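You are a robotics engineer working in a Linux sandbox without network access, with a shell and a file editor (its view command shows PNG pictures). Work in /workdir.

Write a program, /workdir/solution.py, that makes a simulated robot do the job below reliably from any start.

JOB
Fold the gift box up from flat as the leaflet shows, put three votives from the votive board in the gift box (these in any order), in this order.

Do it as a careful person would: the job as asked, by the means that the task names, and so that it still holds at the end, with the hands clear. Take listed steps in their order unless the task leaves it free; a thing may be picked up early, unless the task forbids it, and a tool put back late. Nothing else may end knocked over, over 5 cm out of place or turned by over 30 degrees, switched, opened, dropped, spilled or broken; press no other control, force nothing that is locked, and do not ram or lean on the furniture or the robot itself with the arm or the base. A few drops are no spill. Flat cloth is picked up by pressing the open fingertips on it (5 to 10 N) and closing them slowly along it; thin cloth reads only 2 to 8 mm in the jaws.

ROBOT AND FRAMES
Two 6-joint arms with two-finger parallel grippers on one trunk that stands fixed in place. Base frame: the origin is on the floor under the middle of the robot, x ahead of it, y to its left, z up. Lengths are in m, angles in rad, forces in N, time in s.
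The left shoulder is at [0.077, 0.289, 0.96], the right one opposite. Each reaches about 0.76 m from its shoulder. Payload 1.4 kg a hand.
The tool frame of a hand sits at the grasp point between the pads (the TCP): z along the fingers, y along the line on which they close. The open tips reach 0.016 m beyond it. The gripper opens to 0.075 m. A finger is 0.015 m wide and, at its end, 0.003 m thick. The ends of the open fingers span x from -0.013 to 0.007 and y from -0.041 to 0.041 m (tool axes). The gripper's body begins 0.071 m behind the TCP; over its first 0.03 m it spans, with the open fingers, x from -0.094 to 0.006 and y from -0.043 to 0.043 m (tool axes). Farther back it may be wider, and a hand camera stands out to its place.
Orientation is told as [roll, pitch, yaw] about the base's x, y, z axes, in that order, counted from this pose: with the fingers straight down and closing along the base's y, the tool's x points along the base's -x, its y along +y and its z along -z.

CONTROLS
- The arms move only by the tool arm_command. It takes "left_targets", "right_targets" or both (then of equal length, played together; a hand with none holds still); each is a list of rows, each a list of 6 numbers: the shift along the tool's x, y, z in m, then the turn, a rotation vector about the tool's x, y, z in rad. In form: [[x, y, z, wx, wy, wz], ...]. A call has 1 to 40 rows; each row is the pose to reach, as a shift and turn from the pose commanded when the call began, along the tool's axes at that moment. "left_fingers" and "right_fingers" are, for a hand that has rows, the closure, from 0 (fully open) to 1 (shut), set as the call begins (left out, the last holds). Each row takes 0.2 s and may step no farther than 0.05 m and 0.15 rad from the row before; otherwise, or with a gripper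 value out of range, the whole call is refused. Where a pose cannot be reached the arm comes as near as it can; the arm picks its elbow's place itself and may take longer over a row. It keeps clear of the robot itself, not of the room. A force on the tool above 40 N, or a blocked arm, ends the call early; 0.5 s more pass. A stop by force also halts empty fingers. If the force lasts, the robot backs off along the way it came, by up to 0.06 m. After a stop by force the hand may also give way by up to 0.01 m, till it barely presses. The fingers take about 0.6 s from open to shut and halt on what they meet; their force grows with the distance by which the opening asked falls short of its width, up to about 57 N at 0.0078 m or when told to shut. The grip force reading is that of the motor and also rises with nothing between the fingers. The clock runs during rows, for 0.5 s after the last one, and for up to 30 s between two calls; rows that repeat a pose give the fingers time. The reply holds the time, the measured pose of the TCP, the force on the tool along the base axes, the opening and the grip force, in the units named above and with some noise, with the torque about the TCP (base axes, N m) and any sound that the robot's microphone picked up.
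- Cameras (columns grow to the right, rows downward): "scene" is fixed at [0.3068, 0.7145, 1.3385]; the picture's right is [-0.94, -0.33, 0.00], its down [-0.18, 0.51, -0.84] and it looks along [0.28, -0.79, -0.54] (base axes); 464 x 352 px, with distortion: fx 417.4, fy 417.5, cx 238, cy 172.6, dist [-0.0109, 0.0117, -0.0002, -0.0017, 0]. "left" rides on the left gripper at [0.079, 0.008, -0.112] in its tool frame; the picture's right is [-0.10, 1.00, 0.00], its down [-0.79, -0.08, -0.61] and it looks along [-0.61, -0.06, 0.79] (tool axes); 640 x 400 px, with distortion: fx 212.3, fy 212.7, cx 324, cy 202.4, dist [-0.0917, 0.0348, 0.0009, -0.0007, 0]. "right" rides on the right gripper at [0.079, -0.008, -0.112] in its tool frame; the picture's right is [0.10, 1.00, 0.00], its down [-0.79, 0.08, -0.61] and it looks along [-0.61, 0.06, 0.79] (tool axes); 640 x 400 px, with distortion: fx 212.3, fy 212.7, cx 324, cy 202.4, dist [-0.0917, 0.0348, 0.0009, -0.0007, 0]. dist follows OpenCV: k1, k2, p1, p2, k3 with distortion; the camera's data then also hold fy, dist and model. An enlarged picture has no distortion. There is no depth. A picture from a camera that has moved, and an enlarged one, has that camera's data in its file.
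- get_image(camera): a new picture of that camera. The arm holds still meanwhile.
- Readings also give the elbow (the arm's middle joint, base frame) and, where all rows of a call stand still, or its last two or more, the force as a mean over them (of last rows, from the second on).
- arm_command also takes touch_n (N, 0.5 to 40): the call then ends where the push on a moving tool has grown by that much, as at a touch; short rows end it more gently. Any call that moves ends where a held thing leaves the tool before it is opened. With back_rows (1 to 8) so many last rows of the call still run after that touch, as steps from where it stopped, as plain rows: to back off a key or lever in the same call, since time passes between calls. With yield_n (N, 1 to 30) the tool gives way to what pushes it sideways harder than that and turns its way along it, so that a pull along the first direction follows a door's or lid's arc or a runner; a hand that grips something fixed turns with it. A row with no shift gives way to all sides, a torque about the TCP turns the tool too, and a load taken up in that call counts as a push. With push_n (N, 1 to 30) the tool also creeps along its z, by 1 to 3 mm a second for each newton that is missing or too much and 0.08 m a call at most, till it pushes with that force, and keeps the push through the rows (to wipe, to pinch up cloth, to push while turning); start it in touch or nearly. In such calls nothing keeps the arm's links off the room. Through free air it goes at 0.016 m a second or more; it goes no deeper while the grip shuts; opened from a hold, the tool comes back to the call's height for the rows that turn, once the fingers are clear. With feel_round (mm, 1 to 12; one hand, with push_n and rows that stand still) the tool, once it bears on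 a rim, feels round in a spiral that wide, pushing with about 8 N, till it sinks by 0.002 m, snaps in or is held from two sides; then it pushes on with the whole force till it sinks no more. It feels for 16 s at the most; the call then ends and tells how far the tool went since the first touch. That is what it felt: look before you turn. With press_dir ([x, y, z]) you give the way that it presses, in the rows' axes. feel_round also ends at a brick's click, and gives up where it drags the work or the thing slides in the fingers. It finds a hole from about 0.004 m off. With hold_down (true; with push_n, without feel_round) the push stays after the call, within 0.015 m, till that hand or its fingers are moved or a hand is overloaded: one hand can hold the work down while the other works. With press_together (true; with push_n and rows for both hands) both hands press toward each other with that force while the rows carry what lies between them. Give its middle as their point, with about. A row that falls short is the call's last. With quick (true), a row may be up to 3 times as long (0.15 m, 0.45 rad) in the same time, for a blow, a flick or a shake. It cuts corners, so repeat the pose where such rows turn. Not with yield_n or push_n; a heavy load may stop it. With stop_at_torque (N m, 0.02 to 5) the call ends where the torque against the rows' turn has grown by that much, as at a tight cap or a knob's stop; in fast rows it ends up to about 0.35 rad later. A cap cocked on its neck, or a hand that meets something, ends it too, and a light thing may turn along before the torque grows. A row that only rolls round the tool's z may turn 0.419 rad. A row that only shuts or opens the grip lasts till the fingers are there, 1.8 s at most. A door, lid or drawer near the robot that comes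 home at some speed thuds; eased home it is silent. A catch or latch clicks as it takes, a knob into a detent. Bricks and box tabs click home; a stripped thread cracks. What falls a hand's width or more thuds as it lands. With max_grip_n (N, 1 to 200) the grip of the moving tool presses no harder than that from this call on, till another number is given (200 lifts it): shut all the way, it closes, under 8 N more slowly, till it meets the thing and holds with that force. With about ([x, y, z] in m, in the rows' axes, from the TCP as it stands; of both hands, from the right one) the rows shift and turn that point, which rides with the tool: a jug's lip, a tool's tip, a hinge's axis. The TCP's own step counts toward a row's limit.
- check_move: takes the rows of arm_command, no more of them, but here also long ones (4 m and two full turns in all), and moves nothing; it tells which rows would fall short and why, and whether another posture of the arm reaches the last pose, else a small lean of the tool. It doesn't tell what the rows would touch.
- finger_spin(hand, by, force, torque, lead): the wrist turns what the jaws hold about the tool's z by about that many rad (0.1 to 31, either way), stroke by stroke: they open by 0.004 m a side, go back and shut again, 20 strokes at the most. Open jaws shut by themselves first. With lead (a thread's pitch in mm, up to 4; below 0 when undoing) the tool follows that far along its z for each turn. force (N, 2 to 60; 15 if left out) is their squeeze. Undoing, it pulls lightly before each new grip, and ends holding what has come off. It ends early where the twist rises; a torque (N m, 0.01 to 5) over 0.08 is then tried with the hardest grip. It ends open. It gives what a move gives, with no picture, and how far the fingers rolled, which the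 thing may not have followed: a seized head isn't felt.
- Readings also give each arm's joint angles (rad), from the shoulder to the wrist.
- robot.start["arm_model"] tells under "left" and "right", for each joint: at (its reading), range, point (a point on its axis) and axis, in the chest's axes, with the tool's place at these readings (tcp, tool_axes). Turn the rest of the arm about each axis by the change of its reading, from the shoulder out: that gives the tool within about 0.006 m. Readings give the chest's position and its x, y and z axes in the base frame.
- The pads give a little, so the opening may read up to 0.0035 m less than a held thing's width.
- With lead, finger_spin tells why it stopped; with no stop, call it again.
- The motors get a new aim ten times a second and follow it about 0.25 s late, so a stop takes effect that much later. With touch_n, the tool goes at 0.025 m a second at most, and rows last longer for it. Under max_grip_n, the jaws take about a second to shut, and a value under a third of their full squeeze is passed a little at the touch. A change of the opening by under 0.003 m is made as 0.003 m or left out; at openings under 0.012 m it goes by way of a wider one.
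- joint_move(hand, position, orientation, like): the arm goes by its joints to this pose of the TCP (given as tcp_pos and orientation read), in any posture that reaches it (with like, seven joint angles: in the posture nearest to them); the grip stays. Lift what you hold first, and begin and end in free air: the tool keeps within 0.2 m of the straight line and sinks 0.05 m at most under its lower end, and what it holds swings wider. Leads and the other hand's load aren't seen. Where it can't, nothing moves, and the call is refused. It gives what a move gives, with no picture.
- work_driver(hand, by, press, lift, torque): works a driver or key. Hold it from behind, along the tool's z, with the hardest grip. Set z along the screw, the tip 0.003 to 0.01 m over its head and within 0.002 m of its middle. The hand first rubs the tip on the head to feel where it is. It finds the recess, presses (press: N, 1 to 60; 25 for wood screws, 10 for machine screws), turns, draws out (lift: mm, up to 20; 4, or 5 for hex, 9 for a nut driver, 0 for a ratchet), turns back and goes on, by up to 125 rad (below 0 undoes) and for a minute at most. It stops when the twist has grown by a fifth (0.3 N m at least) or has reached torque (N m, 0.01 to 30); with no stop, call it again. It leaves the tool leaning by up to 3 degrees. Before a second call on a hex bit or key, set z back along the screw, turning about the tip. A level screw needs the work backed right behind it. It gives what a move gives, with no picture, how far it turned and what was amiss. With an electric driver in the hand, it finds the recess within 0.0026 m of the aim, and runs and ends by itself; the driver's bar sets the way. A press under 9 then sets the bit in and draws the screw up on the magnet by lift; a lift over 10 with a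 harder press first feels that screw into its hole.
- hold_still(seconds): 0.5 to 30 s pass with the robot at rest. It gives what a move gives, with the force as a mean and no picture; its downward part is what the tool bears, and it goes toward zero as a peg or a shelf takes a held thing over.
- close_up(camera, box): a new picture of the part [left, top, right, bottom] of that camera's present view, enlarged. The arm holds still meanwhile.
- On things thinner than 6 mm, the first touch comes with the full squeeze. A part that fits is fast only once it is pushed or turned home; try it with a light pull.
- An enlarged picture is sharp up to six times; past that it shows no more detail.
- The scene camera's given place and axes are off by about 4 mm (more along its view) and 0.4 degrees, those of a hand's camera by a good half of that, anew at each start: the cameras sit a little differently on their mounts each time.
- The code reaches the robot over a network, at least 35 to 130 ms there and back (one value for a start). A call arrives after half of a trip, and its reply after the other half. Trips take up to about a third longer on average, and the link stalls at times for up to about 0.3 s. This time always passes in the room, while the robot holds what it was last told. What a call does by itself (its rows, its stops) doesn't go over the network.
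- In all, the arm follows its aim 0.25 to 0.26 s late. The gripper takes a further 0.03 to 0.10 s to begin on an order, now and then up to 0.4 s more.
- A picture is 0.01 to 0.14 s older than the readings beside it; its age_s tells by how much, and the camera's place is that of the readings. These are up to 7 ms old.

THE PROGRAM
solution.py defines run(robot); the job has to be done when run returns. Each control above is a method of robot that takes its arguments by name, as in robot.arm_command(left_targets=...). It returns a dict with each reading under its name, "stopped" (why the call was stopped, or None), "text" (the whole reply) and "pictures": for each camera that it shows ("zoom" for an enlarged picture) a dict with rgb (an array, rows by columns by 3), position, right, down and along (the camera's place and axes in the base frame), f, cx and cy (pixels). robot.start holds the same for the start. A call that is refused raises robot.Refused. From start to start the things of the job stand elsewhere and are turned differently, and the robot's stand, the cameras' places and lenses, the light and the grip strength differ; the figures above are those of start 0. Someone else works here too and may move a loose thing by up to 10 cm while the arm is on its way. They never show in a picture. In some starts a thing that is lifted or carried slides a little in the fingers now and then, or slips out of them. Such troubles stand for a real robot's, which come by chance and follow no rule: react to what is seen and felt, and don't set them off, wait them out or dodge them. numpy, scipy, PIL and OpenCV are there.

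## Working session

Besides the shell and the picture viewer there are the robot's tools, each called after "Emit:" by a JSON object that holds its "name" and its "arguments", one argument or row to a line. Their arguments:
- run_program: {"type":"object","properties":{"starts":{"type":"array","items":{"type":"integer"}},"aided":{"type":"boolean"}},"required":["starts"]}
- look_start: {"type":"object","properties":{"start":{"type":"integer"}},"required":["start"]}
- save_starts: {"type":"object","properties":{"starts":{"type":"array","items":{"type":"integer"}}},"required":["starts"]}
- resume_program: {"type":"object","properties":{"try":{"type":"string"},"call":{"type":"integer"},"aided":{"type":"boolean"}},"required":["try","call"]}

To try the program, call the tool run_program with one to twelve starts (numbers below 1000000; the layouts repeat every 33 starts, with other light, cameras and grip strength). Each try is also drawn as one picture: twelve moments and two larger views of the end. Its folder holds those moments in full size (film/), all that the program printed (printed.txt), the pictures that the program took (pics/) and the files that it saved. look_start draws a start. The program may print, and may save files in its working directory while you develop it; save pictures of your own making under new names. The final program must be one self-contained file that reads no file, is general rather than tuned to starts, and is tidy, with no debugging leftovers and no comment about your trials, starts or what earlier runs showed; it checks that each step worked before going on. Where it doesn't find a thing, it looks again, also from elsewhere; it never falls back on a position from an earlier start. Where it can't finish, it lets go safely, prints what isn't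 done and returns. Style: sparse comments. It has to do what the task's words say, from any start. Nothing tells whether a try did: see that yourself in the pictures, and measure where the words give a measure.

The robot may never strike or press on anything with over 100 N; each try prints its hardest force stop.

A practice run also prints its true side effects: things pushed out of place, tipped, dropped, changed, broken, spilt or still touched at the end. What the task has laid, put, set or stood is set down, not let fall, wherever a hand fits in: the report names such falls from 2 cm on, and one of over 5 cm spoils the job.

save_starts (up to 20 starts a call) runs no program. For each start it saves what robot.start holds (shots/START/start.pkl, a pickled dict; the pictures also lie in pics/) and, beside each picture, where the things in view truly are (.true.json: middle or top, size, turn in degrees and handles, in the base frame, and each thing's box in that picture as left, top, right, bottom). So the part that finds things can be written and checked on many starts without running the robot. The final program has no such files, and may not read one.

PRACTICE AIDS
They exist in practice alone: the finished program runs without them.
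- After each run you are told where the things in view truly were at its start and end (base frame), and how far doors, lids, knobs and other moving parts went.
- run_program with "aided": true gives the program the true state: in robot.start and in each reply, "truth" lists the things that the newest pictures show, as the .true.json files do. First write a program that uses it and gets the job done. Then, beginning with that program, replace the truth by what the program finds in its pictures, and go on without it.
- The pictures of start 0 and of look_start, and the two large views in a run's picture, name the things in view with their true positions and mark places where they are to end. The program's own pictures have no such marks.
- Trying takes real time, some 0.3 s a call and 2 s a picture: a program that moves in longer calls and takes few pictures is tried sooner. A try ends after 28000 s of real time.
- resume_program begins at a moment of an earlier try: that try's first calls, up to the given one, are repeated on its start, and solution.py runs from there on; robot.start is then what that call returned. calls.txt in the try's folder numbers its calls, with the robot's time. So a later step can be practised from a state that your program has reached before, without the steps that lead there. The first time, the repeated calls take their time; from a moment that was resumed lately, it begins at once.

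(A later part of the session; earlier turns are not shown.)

```bash
cd /workdir && ls && cat mk.sh && wc -l src/*.py
```

```text
__pycache__
body.py
body2.py
bodyBF.pkl
cal.py
cal2.py
cal3.py
cal4.py
caldata.pkl
ed.py
final.py
fr.py
last.sh
lay2.py
lay3.py
layout.py
lg.sh
mk.sh
montage.py
offl.py
old
pics
plan.py
plan2.py
plan3.py
plan4.py
reach.py
runs
sh.sh
shots
solution.py
src
start0
sum.py
tipcal.py
tools.py
v
vt.py
vt1.py
vt2.py
vt3.py
#!/bin/bash
cd /workdir; cat src/base.py src/box.py src/arm.py $(ls src/job*.py) src/dev.py src/$1.py > solution.py; python3 -m py_compile solution.py
  257 src/arm.py
  122 src/base.py
  314 src/box.py
   85 src/dev.py
    6 src/e1.py
  238 src/job1.py
  147 src/job2.py
  239 src/job3.py
  233 src/job4.py
    4 src/main.py
 1645 total
```

```bash
cd /workdir && cat src/base.py src/arm.py
```

```text
import re

import numpy as np
import cv2
from scipy.spatial.transform import Rotation as Rot

DOWN = np.diag([-1.0, 1.0, -1.0])
SIDES = ("left", "right")


def unit(v):
    v = np.asarray(v, float)
    return v / np.linalg.norm(v)


def pose(R=np.eye(3), p=(0, 0, 0)):
    T = np.eye(4)
    T[:3, :3] = R
    T[:3, 3] = p
    return T


def inv(T):
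    return pose(T[:3, :3].T, -T[:3, :3].T @ T[:3, 3])


def rot(v):
    return cv2.Rodrigues(np.asarray(v, float).reshape(3, 1))[0]


def rotvec(R):
    return Rot.from_matrix(R).as_rotvec()


def apply(T, pts):
    return np.asarray(pts, float) @ T[:3, :3].T + T[:3, 3]


def rpy(r, p, y):
    return Rot.from_euler("xyz", [r, p, y]).as_matrix() @ DOWN


def between(A, B, s):
    R = A[:3, :3] @ rot(s * rotvec(A[:3, :3].T @ B[:3, :3]))
    return pose(R, A[:3, 3] + s * (B[:3, 3] - A[:3, 3]))


class Cam:
    def __init__(self, pic):
        self.rgb = np.ascontiguousarray(pic["rgb"])
        R = np.array([pic["right"], pic["down"], pic["along"]], float).T
        u, _, vt = np.linalg.svd(R)
        self.T = pose(u @ vt, pic["position"])
        self.f = np.array([pic["f"], pic.get("fy", pic["f"])])
        self.c = np.array([pic["cx"], pic["cy"]])
        self.dist = np.array(pic.get("dist", np.zeros(5)), float)
        self.h, self.w = self.rgb.shape[:2]

    def pixels(self, q):
        z = np.maximum(q[..., 2], 1e-4)
        x, y = q[..., 0] / z, q[..., 1] / z
        k1, k2, p1, p2, k3 = self.dist
        r2 = np.minimum(x * x + y * y, 6.0)
        g = 1 + r2 * (k1 + r2 * (k2 + r2 * k3))
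        xd = x * g + 2 * p1 * x * y + p2 * (r2 + 2 * x * x)
        yd = y * g + p1 * (r2 + 2 * y * y) + 2 * p2 * x * y
        return np.stack([xd, yd], -1) * self.f + self.c

    def project(self, pts, T=None):
        return self.pixels(apply(inv(self.T if T is None else T), pts))

    def rays(self, px):
        K = np.array([[self.f[0], 0, self.c[0]], [0, self.f[1], self.c[1]], [0, 0, 1]])
        px = np.asarray(px, float).reshape(-1, 1, 2)
        stop = (cv2.TERM_CRITERIA_COUNT, 30, 0)
        n = cv2.undistortPointsIter(px, K, self.dist, None, None, stop).reshape(-1, 2)
        return np.c_[n, np.ones(len(n))]

    def on_level(self, px, z, T=None):
        T = self.T if T is None else T
        d = self.rays(px) @ T[:3, :3].T
        return T[:3, 3] + d * ((z - T[2, 3]) / d[:, 2])[:, None]


class Chain:
    """Forward and inverse kinematics of one arm from the given joint model."""

    def __init__(self, model, chest):
        keep = [i for i, a in enumerate(model["axis"]) if np.linalg.norm(a) > 0.5]
        self.keep = keep
        self.at = np.array(model["at"])[keep]
        self.range = np.array(model["range"])[keep]
        self.axis = np.array([unit(model["axis"][i]) for i in keep])
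        self.point = np.array(model["point"])[keep] + chest
        u, _, vt = np.linalg.svd(np.array(model["tool_axes"]).T)
        self.tool = pose(u @ vt, np.array(model["tcp"]) + chest)

    def forward(self, q):
        T = np.eye(4)
        axes, points = [], []
        for a, p, d in zip(self.axis, self.point, q - self.at):
            axes.append(T[:3, :3] @ a)
            points.append(apply(T, p))
            R = rot(a * d)
            T = T @ pose(R, p - R @ p)
        return T @ self.tool, np.array(axes), np.array(points)

    def solve(self, goal, q, margin=0.03, weight=0.05):
        """Nearest joints to q for the pose, and the miss; at a limit the turn gives way first."""
        low, high = self.range[:, 0] + margin, self.range[:, 1] - margin
        q = np.clip(q, low, high)
        for _ in range(40):
            T, axes, points = self.forward(q)
            e = np.r_[goal[:3, 3] - T[:3, 3], weight * rotvec(goal[:3, :3] @ T[:3, :3].T)]
            J = np.c_[np.cross(axes, T[:3, 3] - points), weight * axes].T
            for _ in range(2):
                dq = np.linalg.solve(J.T @ J + (1e-6 + 0.02 * e @ e + 0.002 * np.linalg.norm(e)) * np.eye(6), J.T @ e)
                J = J * ~((q <= low) & (dq < 0) | (q >= high) & (dq > 0))
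            if np.linalg.norm(e) < 2e-5 or np.abs(dq).max() < 1e-4:
                break
            q = np.clip(q + dq / max(1, np.abs(dq).max() / 0.4), low, high)
        return q, np.linalg.norm(e)


class Trouble(Exception):
    pass


FRICTION = np.radians([0.27, 0.9, 0.68, 0.7, 0.8, 0.65])
STIFFNESS = np.array([80.0, 80.0, 80.0, 10.0, 10.0, 10.0])
MOST_SHIFT, MOST_TURN = 0.132, 0.45
TIP = np.array([0.0, 0.0, 0.016])
WIDE = 75.0
UP = np.array([0.0, 0.0, 1.0])


class Arm:
    """One arm. Poses are those of the fingertips' middle, corrected for the joints' offsets."""

    def __init__(self, side, start):
        self.side = side
        self.chain = Chain(start["arm_model"][side], np.array(start["chest position"]))
        self.offset = np.zeros(6)
        self.note(start)
        self.rest()
        self.way = np.zeros(6)
        self.camera = inv(self.read) @ Cam(start["pictures"][side]).T

    def note(self, r):
        s = self.side
        self.read = pose(rpy(*r[s + "_orientation"]), r[s + "_tcp_pos"])
        self.q = self.chain.solve(self.read, np.array(r[s + "_joint angles"])[self.chain.keep], -0.1)[0]
        self.force = np.array(r[s + "_wrist_force"])
        self.opening = r[s + "_opening"] * 1000

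    def rest(self):
        self.sent, self.aim, self.goal = self.read.copy(), self.q.copy(), self.q.copy()
        self.seated = False

    def tip_at(self, q):
        return self.chain.forward(q + self.offset)[0] @ pose(p=TIP)

    @property
    def tip(self):
        return self.tip_at(self.q)

    def joints_for(self, T, q=None):
        """Joints for a fingertip pose, sought from q or from an easy posture; None where it is out of reach."""
        if q is None:
            d = T[:3, 3] - self.chain.point[0]
            q = np.array([-np.arctan2(d[1], d[0]), 0.6, 1.6, 1.0, np.pi / 2, 0])
        q, miss = self.chain.solve(T @ pose(p=-TIP), q + self.offset, 0.06)
        return q - self.offset if miss < 0.001 else None

    def ease(self, *poses):
        """The least bend of the elbow over the poses; 0 if one is out of reach."""
        q, least = None, np.pi
        for T in poses:
            q = self.joints_for(T, q)
            if q is None:
                return 0.0
            least = min(least, q[2])
        return least

    def eased(self, T, bend=0.75):
        """T, leaned away from the shoulder just enough to be reached with a bent elbow."""
        axis = np.cross(unit((T[:3, 3] - self.chain.point[0]) * (1, 1, 0)), UP)
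        leaned = [pose(rot(axis * a) @ T[:3, :3], T[:3, 3]) for a in np.radians(np.arange(0, 45, 3))]
        return next((T for T in leaned if self.ease(T) > bend), leaned[-1])

    def give(self, q, force):
        """How far the joints yield to the force, and which share of that the arm takes without stopping."""
        T, axes, points = self.chain.forward(q + self.offset)
        at = TIP + (force[3:] if len(force) > 3 else 0)
        give = np.cross(axes, apply(T, at) - points) @ force[:3] / STIFFNESS
        lead = give + FRICTION * self.way
        shift, turn = np.linalg.norm(lead @ np.cross(axes, T[:3, 3] - points)), np.linalg.norm(lead @ axes)
        return give, min(MOST_SHIFT / (shift + 1e-6), MOST_TURN / (turn + 1e-6))

    def strength(self, T, force):
        q = self.joints_for(T)
        return 0.0 if q is None or q[2] < 0.5 else self.give(q, force)[1]

    def lead(self, q, force):
        """How far the aim has to lie beyond q to overcome friction and exert the force."""
        give, share = self.give(q, force)
        return give * min(share, 1) + FRICTION * self.way

    def follow(self, track, force):
        aims, mark = [], self.goal
        for q in track:
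            moved = np.abs(q - mark) > 0.002
            self.way, mark = np.where(moved, np.sign(q - mark), self.way), np.where(moved, q, mark)
            aims.append(q + self.lead(q, force))
        self.goal = track[-1]
        return aims

    def plan(self, path, force, step, turn):
        """Joint aims for rows through the poses of path; force is what the tip is to exert."""
        A, track = self.tip_at(self.goal), [self.goal]
        for B in path:
            n = int(np.ceil(max(np.linalg.norm(B[:3, 3] - A[:3, 3]) / step,
                                np.linalg.norm(rotvec(A[:3, :3].T @ B[:3, :3])) / turn, 1e-6)))
            for i in range(n):
                T = between(A, B, (i + 1) / n)
                q = self.joints_for(T, track[-1])
                track.append(self.joints_for(self.eased(T, 0.2), track[-1]) if q is None else q)
                if track[-1] is None:
                    raise Trouble(f"a place is out of the {self.side} arm's reach")
            A = B
        return self.follow(track[1:], force)

    def flight(self, T):
        """Joint aims for a low arc through free air."""
        T = T if self.ease(T) > 0.3 else self.eased(T, 0.45)
        end = self.joints_for(T)
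        if end is None:
            raise Trouble(f"a place is out of the {self.side} arm's reach")
        start, track = self.tip_at(self.goal)[:3, 3], []
        way = T[:3, 3] - start
        rise = min(0.2 * np.linalg.norm(way[:2]), 0.04)
        for s in np.linspace(0, 1, int(np.abs((end - self.goal) * (3, 3, 3, 1, 1, 1)).max() / 0.14) + 2)[1:]:
            q = self.goal + s * (end - self.goal)
            straight = self.joints_for(pose(self.tip_at(q)[:3, :3], start + s * way + UP * rise * np.sin(np.pi * s)), q)
            track.append(q if straight is None else straight)
        return self.follow(track, np.zeros(3))


class Rig:
    def __init__(self, robot):
        self.robot = robot
        self.arms = {s: Arm(s, robot.start) for s in SIDES}
        self.box = Belief()
        self.clicks = 0
        self.note(robot.start)

    def note(self, r):
        if "left_tcp_pos" in r:
            self.last = r
            for a in self.arms.values():
                a.note(r)
        self.clicks += sum(line.count("click") for line in r.get("text", "").splitlines() if line.startswith("heard"))
        if 'truth' in r: self.truth = r['truth']  #DEV
        return r

    def send(self, aims, hold=0, fingers={}, **options):
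        n = max(len(a) for a in aims.values())
        rows = {}
        for s, a in aims.items():
            arm = self.arms[s]
            rows[s] = [arm.sent] + [arm.chain.forward(q)[0] for q in a + a[-1:] * (n - len(a))]
            arm.aim = a[-1]
        fine = {s: [] for s in aims}
        for i in range(n):
            d = [inv(rows[s][i]) @ rows[s][i + 1] for s in aims]
            k = int(max(max(np.linalg.norm(T[:3, 3]) / 0.048, np.linalg.norm(rotvec(T[:3, :3])) / 0.147) for T in d)) + 1
            for s in aims:
                fine[s] += [between(rows[s][i], rows[s][i + 1], (j + 1) / k) for j in range(k)]
        for s in aims:
            fine[s] += fine[s][-1:] * hold
        for k in range(0, len(fine[s]), 40):
            args = dict(options, **{s + "_fingers": float(np.clip(1 - v / WIDE, 0, 1)) for s, v in fingers.items()})
            for s in aims:
                rel = [inv(self.arms[s].sent) @ T for T in fine[s][k:k + 40]]
                args[s + "_targets"] = [np.r_[T[:3, 3], rotvec(T[:3, :3])].tolist() for T in rel]
            r = self.note(self.robot.arm_command(**args))
            for s in aims:
                self.arms[s].sent = fine[s][k:k + 40][-1]
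            for line in r['text'].split('\n'):  #DEV
                if not line.startswith(('left_','right_','time','chest','stops so')) and 'joints allow' not in line: print('  TEXT',line[:300])  #DEV
            for metres, radians in re.findall(r"short by ([\d.]+) m and ([\d.]+) rad", r["text"]):
                for s in aims:
                    self.arms[s].seated = False
                if float(metres) > 0.015 or float(radians) > 0.12:
                    raise Trouble("an arm fell short of its aim")
            if r["stopped"]:
                for arm in self.arms.values():
                    arm.rest()
                break
        return r

    def go(self, paths, force={}, step=0.04, turn=0.12, hold=0, **kw):
        aims = {s: self.arms[s].plan(p if isinstance(p, list) else [p], np.array(force.get(s, (0, 0, 0)), float), step, turn)
                for s, p in paths.items()}
        return self.send(aims, hold, **kw)

    def seat(self, side):
        """In free air: tells the robot the pose that the rows count from, which a stop leaves uncertain."""
        arm, r = self.arms[side], self.last
        arm.rest()
        self.note(self.robot.joint_move(hand=side, position=r[side + "_tcp_pos"], orientation=r[side + "_orientation"],
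                                        like=r[side + "_joint angles"]))
        arm.seated = True

    def fly(self, side, T, **options):
        if not self.arms[side].seated:
            self.seat(side)
        return self.send({side: self.arms[side].flight(T)}, 1, **options)

    def settle(self, side, tol=0.0015, tries=4):
        a = self.arms[side]
        want = a.tip_at(a.goal)
        for _ in range(tries):
            if np.linalg.norm(a.tip[:3, 3] - want[:3, 3]) < tol:
                return True
            e = a.goal - a.q
            move = np.abs(e) > np.radians([0.1, 0.12, 0.12, 0.25, 0.25, 0.5])
            same = np.sign(e) == a.way
            aim = np.where(move, np.where(same, a.aim + 0.8 * e, a.q + 0.8 * e + 0.9 * FRICTION * np.sign(e)), a.aim)
            a.way = np.where(move, np.sign(e), a.way)
            self.send({side: [aim]}, 1)
        return False

    def grip(self, side, newtons, below):
        """Shuts the jaws where they are and waits until they stop."""
        arm = self.arms[side]
        for _ in range(4):
            before = arm.opening
            self.send({side: [arm.aim]}, 4, {side: 0}, max_grip_n=newtons)
            if arm.opening < below or arm.opening > before - 0.5:
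                break
        return arm.opening

    def release(self, side, opening, rise):
        """Eases off, opens the jaws and lifts the hand."""
        arm = self.arms[side]
        self.go({side: arm.tip})
        self.send({side: [arm.aim]}, 2, {side: opening}, max_grip_n=200)
        self.go({side: arm.eased(pose(p=UP * rise) @ arm.tip_at(arm.goal), 0.4)}, step=0.02)

    def view(self, side):
        """A picture taken with the arm at rest."""
        arm = self.arms[side]
        for _ in range(4):
            before = arm.q
            r = self.note(self.robot.get_image(camera=side))
            if np.abs(arm.q - before).max() < 0.003:
                break
            print('  moving',np.degrees(arm.q-before).round(2))  #DEV
        return View(Cam(r["pictures"][side]), arm)

    def look(self, side, view=None):
        """Updates the belief from a picture; tells whether the box was recognised in it."""
        view, box = view or self.view(side), self.box
        box.x[PLAY] = 0
        box.forget(PLAY, 0.003)
        before = box.cov.copy()
        for most_stray in (0.07, 0.11):
            x, cov, count = box.fit(view); dev_look(self, view, x, count)  #DEV
            if count >= 30 and view.stray(x) < (most_stray if count >= 100 else 0.07):
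                break
            box.forget(PLACE, (0.06, 0.06, 0.3))
        else:
            box.cov = before
            return False
        box.x, box.cov = x, cov
        for s, arm in self.arms.items():
            arm.offset = x[OFFSET[s]] + x[PLAY] * (s == side)
        return True
```

```bash
cd /workdir && cat src/box.py
```

```text
HALF = 0.0014
VOTIVE_RADIUS, VOTIVE_HEIGHT, BOARD_HEIGHT = 0.023, 0.046, 0.006


def blank():
    """The panels as {name: (parent, hinge point, hinge axis, outline)}, drawn flat in the box frame."""
    def strip(u0, v0, u1, v1):
        return [(u0, -v0), (u1, -v1), (u1, v1), (u0, v0)]

    parts = {"base": (None, (0, 0), (1, 0), strip(-103.1, 56.5, 103.1, 56.5))}
    ear = np.array([(99.8, 59.5), (151.7, 59.5), (151.7, 92), (128, 106.2), (99.8, 107.4)])
    for s in (-1, 1):
        parts["wall", s] = ("base", (0, s * 56.5), (s, 0), np.add(strip(-99.8, 26.45, 99.8, 26.45), (0, s * 82.95)))
        for e in (-1, 1):
            parts["ear", s, e] = (("wall", s), (e * 99.8, 0), (0, -e), ear * (e, s))
    for e in (-1, 1):
        parts["outer", e] = ("base", (e * 103.1, 0), (0, -e), strip(e * 103.1, 57.9, e * 156.2, 57.9))
        parts["top", e] = (("outer", e), (e * 156.2, 0), (0, -e), strip(e * 156.2, 54.2, e * 163.1, 54.2))
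        parts["inner", e] = (("top", e), (e * 163.1, 0), (0, -e), strip(e * 163.1, 54.2, e * 212.8, 51))
    return {k: (parent, np.r_[np.divide(at, 1000), HALF], np.r_[axis, 0.0],
                np.c_[np.divide(outline, 1000), np.full(len(outline), HALF)])
            for k, (parent, at, axis, outline) in parts.items()}


PANELS = blank()
NAMES = list(PANELS)
CREASE = {k: 3 + i for i, k in enumerate(NAMES) if i}
PLACE = [0, 1, 3]
OFFSET = {"left": slice(16, 22), "right": slice(28, 34)}
MOUNT = {"left": slice(22, 28), "right": slice(34, 40)}
PLAY = slice(40, 46)
APEXES = np.array([(0.005, -0.0395, 0.016), (0.005, 0.0395, 0.016)])


def rim_points(step=0.005):
    """Points along all panel edges: panel index, place, direction, outward normal."""
    rows = []
    for i, (name, (_, _, _, outline)) in enumerate(PANELS.items()):
        for a, b in zip(outline, np.roll(outline, -1, 0)):
            length, d = np.linalg.norm(b - a), unit(b - a)
            n = np.cross(d, (0, 0, 1))
            n *= np.sign(n @ (a - outline.mean(0)))
            for s in np.linspace(0.004, length - 0.004, int(length / step) - 1) if length > 0.012 else []:
                p = a + d * s
                if abs(p[0]) < 0.21 or not 0.017 < abs(p[1]) < 0.043:
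                    rows.append(np.r_[i, p, d, n])
    rows = np.array(rows)
    return rows[:, 0].astype(int), rows[:, 1:4], rows[:, 4:7], rows[:, 7:]


RIM = rim_points()
PRISMS = [np.vstack([o + (0, 0, HALF), o - (0, 0, HALF)]) for _, _, _, o in PANELS.values()]
CARRIES = np.eye(len(NAMES), dtype=bool)
for _i, _name in enumerate(NAMES[1:], 1):
    CARRIES[:, _i] |= CARRIES[:, NAMES.index(PANELS[_name][0])]


def box_frame(x):
    return pose(rot((0, 0, x[3])), x[:3])


def panel_frames(x):
    frames = {"base": box_frame(x)}
    for name in NAMES[1:]:
        parent, at, axis, _ = PANELS[name]
        R = rot(axis * x[CREASE[name]])
        frames[name] = frames[parent] @ pose(R, at - R @ at)
    return np.array(list(frames.values()))


def sample(img, px):
    px = px.astype(np.float32)
    return cv2.remap(img, px[..., 0], px[..., 1], cv2.INTER_LINEAR, borderMode=cv2.BORDER_REPLICATE)


class View:
    """A hand camera's picture, with the joints at which it was taken."""
    SIZE, FOCAL, MIDDLE = (500, 760), 210.0, np.array([380.0, 250.0])

    def __init__(self, cam, arm):
        self.cam, self.arm, self.q = cam, arm, arm.q.copy()
        a = cv2.GaussianBlur(cam.rgb.astype(np.float32), (0, 0), 0.7)
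        self.light = a.mean(2)
        self.tint = 0.6 * a[..., 1] + 0.4 * a[..., 2] - a[..., 0]
        self.teal = (self.tint > 0.3 * a[..., 1] + 4) & (a[..., 1] > 0.75 * a[..., 2])
        self.violet = (a[..., 0] + a[..., 2]) / 2 - a[..., 1]
        self.purple = (np.minimum(a[..., 0], a[..., 2]) - a[..., 1]) / (a[..., 1] + 15)
        bright = self.light > 0.42 * np.percentile(self.light, 85)
        bright &= cv2.dilate((self.purple > 0.12).astype(np.uint8), np.ones((7, 7))) == 0
        vote = np.where(self.teal, 1.0, -1.0 * bright).astype(np.float32)
        grid = (np.dstack(np.mgrid[:self.SIZE[0], :self.SIZE[1]][::-1]) - self.MIDDLE) / self.FOCAL
        px = cam.pixels(np.dstack([grid, np.ones(self.SIZE)])).astype(np.float32)
        self.vote = cv2.remap(vote, px[..., 0], px[..., 1], cv2.INTER_LINEAR)

    def place(self, x):
        side = self.arm.side
        T, axes, points = self.arm.chain.forward(self.q + x[OFFSET[side]] + x[PLAY])
        m = x[MOUNT[side]]
        return T @ self.arm.camera @ pose(rot(m[3:]), m[:3]), axes, points

    def fingertips(self):
        """Pixels of the open fingers' tips."""
        green, found = self.cam.rgb[..., 1].astype(np.float32), []
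        grid = np.dstack(np.mgrid[-10:16:0.25, -12:12:0.25][::-1])
        for px in self.cam.pixels(apply(inv(self.arm.camera), APEXES)):
            patch = sample(green, px + grid)
            dark = patch < (np.percentile(patch[-12:], 15) + np.percentile(patch[:12], 30)) / 2
            labels = cv2.connectedComponents(dark.astype(np.uint8))[1]
            finger = labels == np.bincount(labels[-1], dark[-1]).argmax()
            top = finger.any(1).argmax()
            found.append(px + (grid[top:top + 4][finger[top:top + 4]][:, 0].mean(), grid[top, 0, 1]))
        return np.array(found)

    def plain(self, q):
        return np.clip(q[..., :2] / np.maximum(q[..., 2:], 0.005) * self.FOCAL + self.MIDDLE, -2e4, 2e4)

    def draw(self, frames):
        mask = np.zeros(self.SIZE, np.uint8)
        for T, prism in zip(frames, PRISMS):
            hull = cv2.convexHull(np.round(self.plain(apply(T, prism)) * 8).astype(np.int32))
            cv2.fillConvexPoly(mask, hull, 1, shift=3)
        return mask

    def overlap(self, x, to_camera):
        mask = self.draw(to_camera @ panel_frames(x))
        return cv2.mean(self.vote, mask)[0] * cv2.countNonZero(mask)

    def stray(self, x):
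        """The share of the model's silhouette that shows something bright other than card."""
        votes = self.vote[self.draw(inv(self.place(x)[0]) @ panel_frames(x)) > 0]
        return (votes < -0.5).sum() / max((np.abs(votes) > 0.5).sum(), 1)

    def votives(self, x, level):
        """Middles of the purple discs near that level; their size tells their true height."""
        C, cam = self.place(x)[0], self.cam

        def seen(image, xy):
            q = apply(inv(C), np.dstack([xy, np.full(xy.shape[:2], level)]))
            px = cam.pixels(q)
            inside = (np.abs(q[..., :2]) < 1.9 * q[..., 2:]).all(2) & (px > 0).all(2) & (px < (cam.w - 1, cam.h - 1)).all(2)
            return sample(image, px) * inside

        grid = np.dstack(np.mgrid[0.15:0.9:0.002, -0.55:0.6:0.002])
        disc = cv2.getStructuringElement(cv2.MORPH_ELLIPSE, (21, 21)).astype(np.float32)
        left = grid[cv2.filter2D((seen(self.purple, grid) > 0.12).astype(np.float32), -1, disc / disc.sum()) > 0.9]
        found = []
        while len(left):
            p, radius = left[np.linalg.norm(left - C[:2, 3], axis=1).argmax()], VOTIVE_RADIUS
            away = unit(p - C[:2, 3])
            angles = np.arctan2(away[1], away[0]) + np.linspace(-1.6, 1.6, 41)
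            rays, radii = np.c_[np.cos(angles), np.sin(angles)], np.arange(0.008, 0.038, 0.0002)
            doubt = 0.3 * (np.linalg.norm(np.r_[p, level] - C[:3, 3]) / 0.16) ** 4
            for scale, prior in ((0.004, 9), (0.004, 9), (0.002, doubt), (0.001, doubt), (0.001, doubt)):
                profile = seen(self.violet, p + rays[:, None] * radii[:, None])
                beyond = profile < (np.median(profile[:, :20]) + profile.min(1, keepdims=True).clip(-25, 0)) / 2
                miss = radii[beyond.argmax(1)] - 0.0003 - radius
                weight = beyond.any(1) / (1 + (miss / scale) ** 2)
                A = np.vstack([np.c_[rays, np.ones(len(rays))] * weight[:, None], (0, 0, prior)])
                step = np.linalg.lstsq(A, np.r_[miss * weight, prior * (VOTIVE_RADIUS - radius)], rcond=None)[0]
                p, radius = p + step[:2], radius + step[2]
            flank = np.linalg.norm(p - C[:2, 3]) * VOTIVE_HEIGHT / (C[2, 3] - level + VOTIVE_HEIGHT)
            behind = np.clip((p - left) @ away, 0, max(flank - 0.025, 0))
            near = np.linalg.norm(left - p + behind[:, None] * away, axis=1)
            left = left[near > max(0.036, near.min())]
            found.append(C[:3, 3] + (np.r_[p, level] - C[:3, 3]) * np.clip(VOTIVE_RADIUS / radius, 0.88, 1.12))
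        return found

    def edges(self, x, reach):
        """Where the box's outline shows within reach pixels of the model's: panel, flat point, normal, pixel."""
        frames = inv(self.place(x)[0]) @ panel_frames(x)
        panel, p, d, n = RIM
        R, cam = frames[panel, :3, :3], self.cam
        q = np.einsum("nij,nj->ni", R, p) + frames[panel, :3, 3]
        across = np.cross(q, np.einsum("nij,nj->ni", R, d))
        across *= np.sign(np.einsum("ni,nij,nj->n", across, R, n))[:, None] / np.linalg.norm(across, axis=1)[:, None]
        face = np.sign((across * R[:, :, 2]).sum(1))[:, None] * HALF
        p, q = p + face * (0, 0, 1), q + face * R[:, :, 2]
        beyond = np.round(self.plain(q + across * q[:, 2:] * 2.5 / self.FOCAL)).astype(int)
        beyond = np.clip(beyond, 0, np.array(self.SIZE[::-1]) - 1)
        px = cam.pixels(q)
        keep = (self.draw(frames)[beyond[:, 1], beyond[:, 0]] == 0) & (q[:, 2] > 0.04)
        keep &= (np.abs(q[:, :2]) < 1.9 * q[:, 2:]).all(1) & (px > 4).all(1) & (px < (cam.w - 5, cam.h - 5)).all(1)
        if not keep.any():
            return panel[keep], p[keep], px[keep], px[keep]
        along = cam.pixels(q + np.einsum("nij,nj->ni", R, d) * 5e-4) - px
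        normal = along[:, ::-1] * (1, -1) / (np.linalg.norm(along, axis=1)[:, None] + 1e-9)
        normal *= np.sign((normal * (cam.pixels(q + across * 5e-4) - px)).sum(1))[:, None]
        panel, p, px, normal = panel[keep], p[keep], px[keep], normal[keep]
        s = np.arange(-reach - 4, reach + 4.01, 0.5)
        line = px[:, None] + s[None, :, None] * normal[:, None]
        tint, light = sample(self.tint, line), sample(self.light, line)
        drop = tint[:, :-4] - tint[:, 4:]
        i, k = np.arange(len(px)), drop[:, 6:-6].argmax(1) + 6
        a, b, c = drop[i, k - 1], drop[i, k], drop[i, k + 1]
        hit = px + normal * (s[k + 2] + 0.5 * np.clip(0.5 * (a - c) / np.minimum(a - 2 * b + c, -1e-6), -1, 1))[:, None]
        inside, outside = tint[i, k - 6], tint[i, k + 10]
        ok = (b > 8) & (inside > 12) & (outside < 0.15 * inside) & (light[i, k + 10] > 1.1 * light[i, k - 6] + 8)
        ok &= (hit > 4).all(1) & (hit < (cam.w - 5, cam.h - 5)).all(1)
        return panel[ok], p[ok], normal[ok], hit[ok]

    def misfit(self, x, panel, p, normal, hit):
        """Pixel distances of the matched edge points and their derivatives by the state."""
        C, axes, points = self.place(x)
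        frames = panel_frames(x)
        w = np.einsum("nij,nj->ni", frames[panel, :3, :3], p) + frames[panel, :3, 3]
        q = apply(inv(C), w)
        px = self.cam.pixels(q)
        slope = np.stack([((self.cam.pixels(q + e) - px) * normal).sum(1) for e in np.eye(3) * 1e-5], 1) / 1e-5
        g = slope @ C[:3, :3].T
        turn = lambda axis, at: (np.cross(axis, w - at) * g).sum(1)
        J = np.zeros((len(w), len(x)))
        J[:, :3], J[:, 3] = g, turn((0, 0, 1), x[:3])
        for i, name in enumerate(NAMES[1:], 1):
            _, at, axis, _ = PANELS[name]
            J[:, CREASE[name]] = turn(frames[i, :3, :3] @ axis, apply(frames[i], at)) * CARRIES[i, panel]
        side = self.arm.side
        J[:, OFFSET[side]] = J[:, PLAY] = -np.stack([turn(a, at) for a, at in zip(axes, points)], 1)
        J[:, MOUNT[side]] = -np.c_[slope, np.cross(q, slope)]
        return ((px - hit) * normal).sum(1), J


class Belief:
    """Gaussian estimate of the box's place and creases and of both arms' joint offsets and camera mounts."""

    def __init__(self):
        arm = np.r_[np.full(6, 0.03), 0.002, 0.002, 0.003, np.full(3, 0.005)]
        self.x = np.zeros(46)
        self.cov = np.diag(np.r_[0.1, 0.1, 0.01, 1.0, np.full(12, 0.003), arm, arm, np.full(6, 0.003)] ** 2)

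    @property
    def frame(self):
        return box_frame(self.x)

    def angle(self, *name):
        return np.degrees(self.x[CREASE[name]])

    def forget(self, index, sigma):
        index = np.arange(len(self.x))[index]
        self.cov[index, :] = self.cov[:, index] = 0
        self.cov[index, index] = np.square(sigma)

    def expect(self, name, degrees, spread):
        self.x[CREASE[name]] = np.radians(degrees)
        self.forget([CREASE[name]], np.radians(spread))

    def swap_ends(self):
        """Names the panels as they lie after half a turn."""
        order = np.arange(len(self.x))
        for name, i in CREASE.items():
            order[i] = CREASE[name[:1] + tuple(-k for k in name[1:])]
        self.x, self.cov = self.x[order], self.cov[np.ix_(order, order)]
        self.x[3] += np.pi

    def sight_fingers(self, views):
        """Ties a camera's mount to its hand by where the fingertips show."""
        view = views[0]
        seen, index = np.median([v.fingertips() for v in views], 0).ravel(), MOUNT[view.arm.side]

        def expected(m):
            return view.cam.pixels(apply(inv(view.arm.camera @ pose(rot(m[3:]), m[:3])), APEXES)).ravel()

        miss, J = seen - expected(self.x[index]), np.zeros((4, len(self.x)))
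        J[:, index] = np.array([expected(self.x[index] + d) - expected(self.x[index]) for d in np.eye(6) * 1e-5]).T / 1e-5
        if np.abs(miss).max() < 11:
            gain = self.cov @ J.T @ np.linalg.inv(J @ self.cov @ J.T + 0.2 * np.eye(4))
            self.x, self.cov = self.x + gain @ miss, self.cov - gain @ J @ self.cov

    def climb(self, view, x, index, steps, rounds=4):
        """Pattern search for the state whose silhouette covers the most teal."""
        to_camera = inv(view.place(x)[0])
        best, steps = view.overlap(x, to_camera), np.array(steps, float)
        for _ in range(rounds):
            for _ in range(12):
                before = best
                for i, step in zip(index, steps):
                    for sign in (1, -1):
                        y = x.copy()
                        y[i] += sign * step
                        score = view.overlap(y, to_camera)
                        if score > best + 2:
                            x, best = y, score
                            break
                if best == before:
                    break
            steps /= 2
        return x, best

    def refine(self, view, x, reaches):
        """Edge fit from x. Returns the state, its covariance and the number of edge points that agree."""
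        info = np.linalg.inv(self.cov)
        H, r = info, np.zeros(0)
        for reach in reaches:
            match = view.edges(x, reach)
            if len(match[0]) < 12:
                return x, self.cov, 0
            scale = max(0.6, reach / 6)
            for _ in range(3):
                r, J = view.misfit(x, *match)
                weight = 1 / (1 + (r / scale) ** 2) / (2 * scale) ** 2
                H = info + J.T @ (J * weight[:, None])
                x = x - np.linalg.solve(H, info @ (x - self.x) + J.T @ (weight * r))
        return x, np.linalg.inv(H), int((np.abs(r) < 1).sum())

    def fit(self, view):
        """The best edge fit from several guesses at what is in doubt."""
        sigma = np.sqrt(np.diag(self.cov))
        loose = [i for i in PLACE + list(CREASE.values()) if sigma[i] > (0.008 if i < 2 else 0.1)]
        doubts = [i for i in PLACE[:2] if sigma[i] > 0.04] + [i for i in [max(CREASE.values(), key=sigma.item)] if sigma[i] > 0.15]
        starts = [self.x] + [self.x + k * sigma[i] * np.eye(len(sigma))[i] for i in doubts for k in (-1.3, 1.3)]
        reaches = (24, 14, 8, 4, 3) if sigma[OFFSET[view.arm.side]].min() > 0.015 else (10, 6, 4, 3)
        starts = [self.climb(view, x, loose, sigma[loose].clip(0, 0.2))[0] for x in starts]
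        return max((self.refine(view, x, reaches) for x in starts), key=lambda f: f[2])
```

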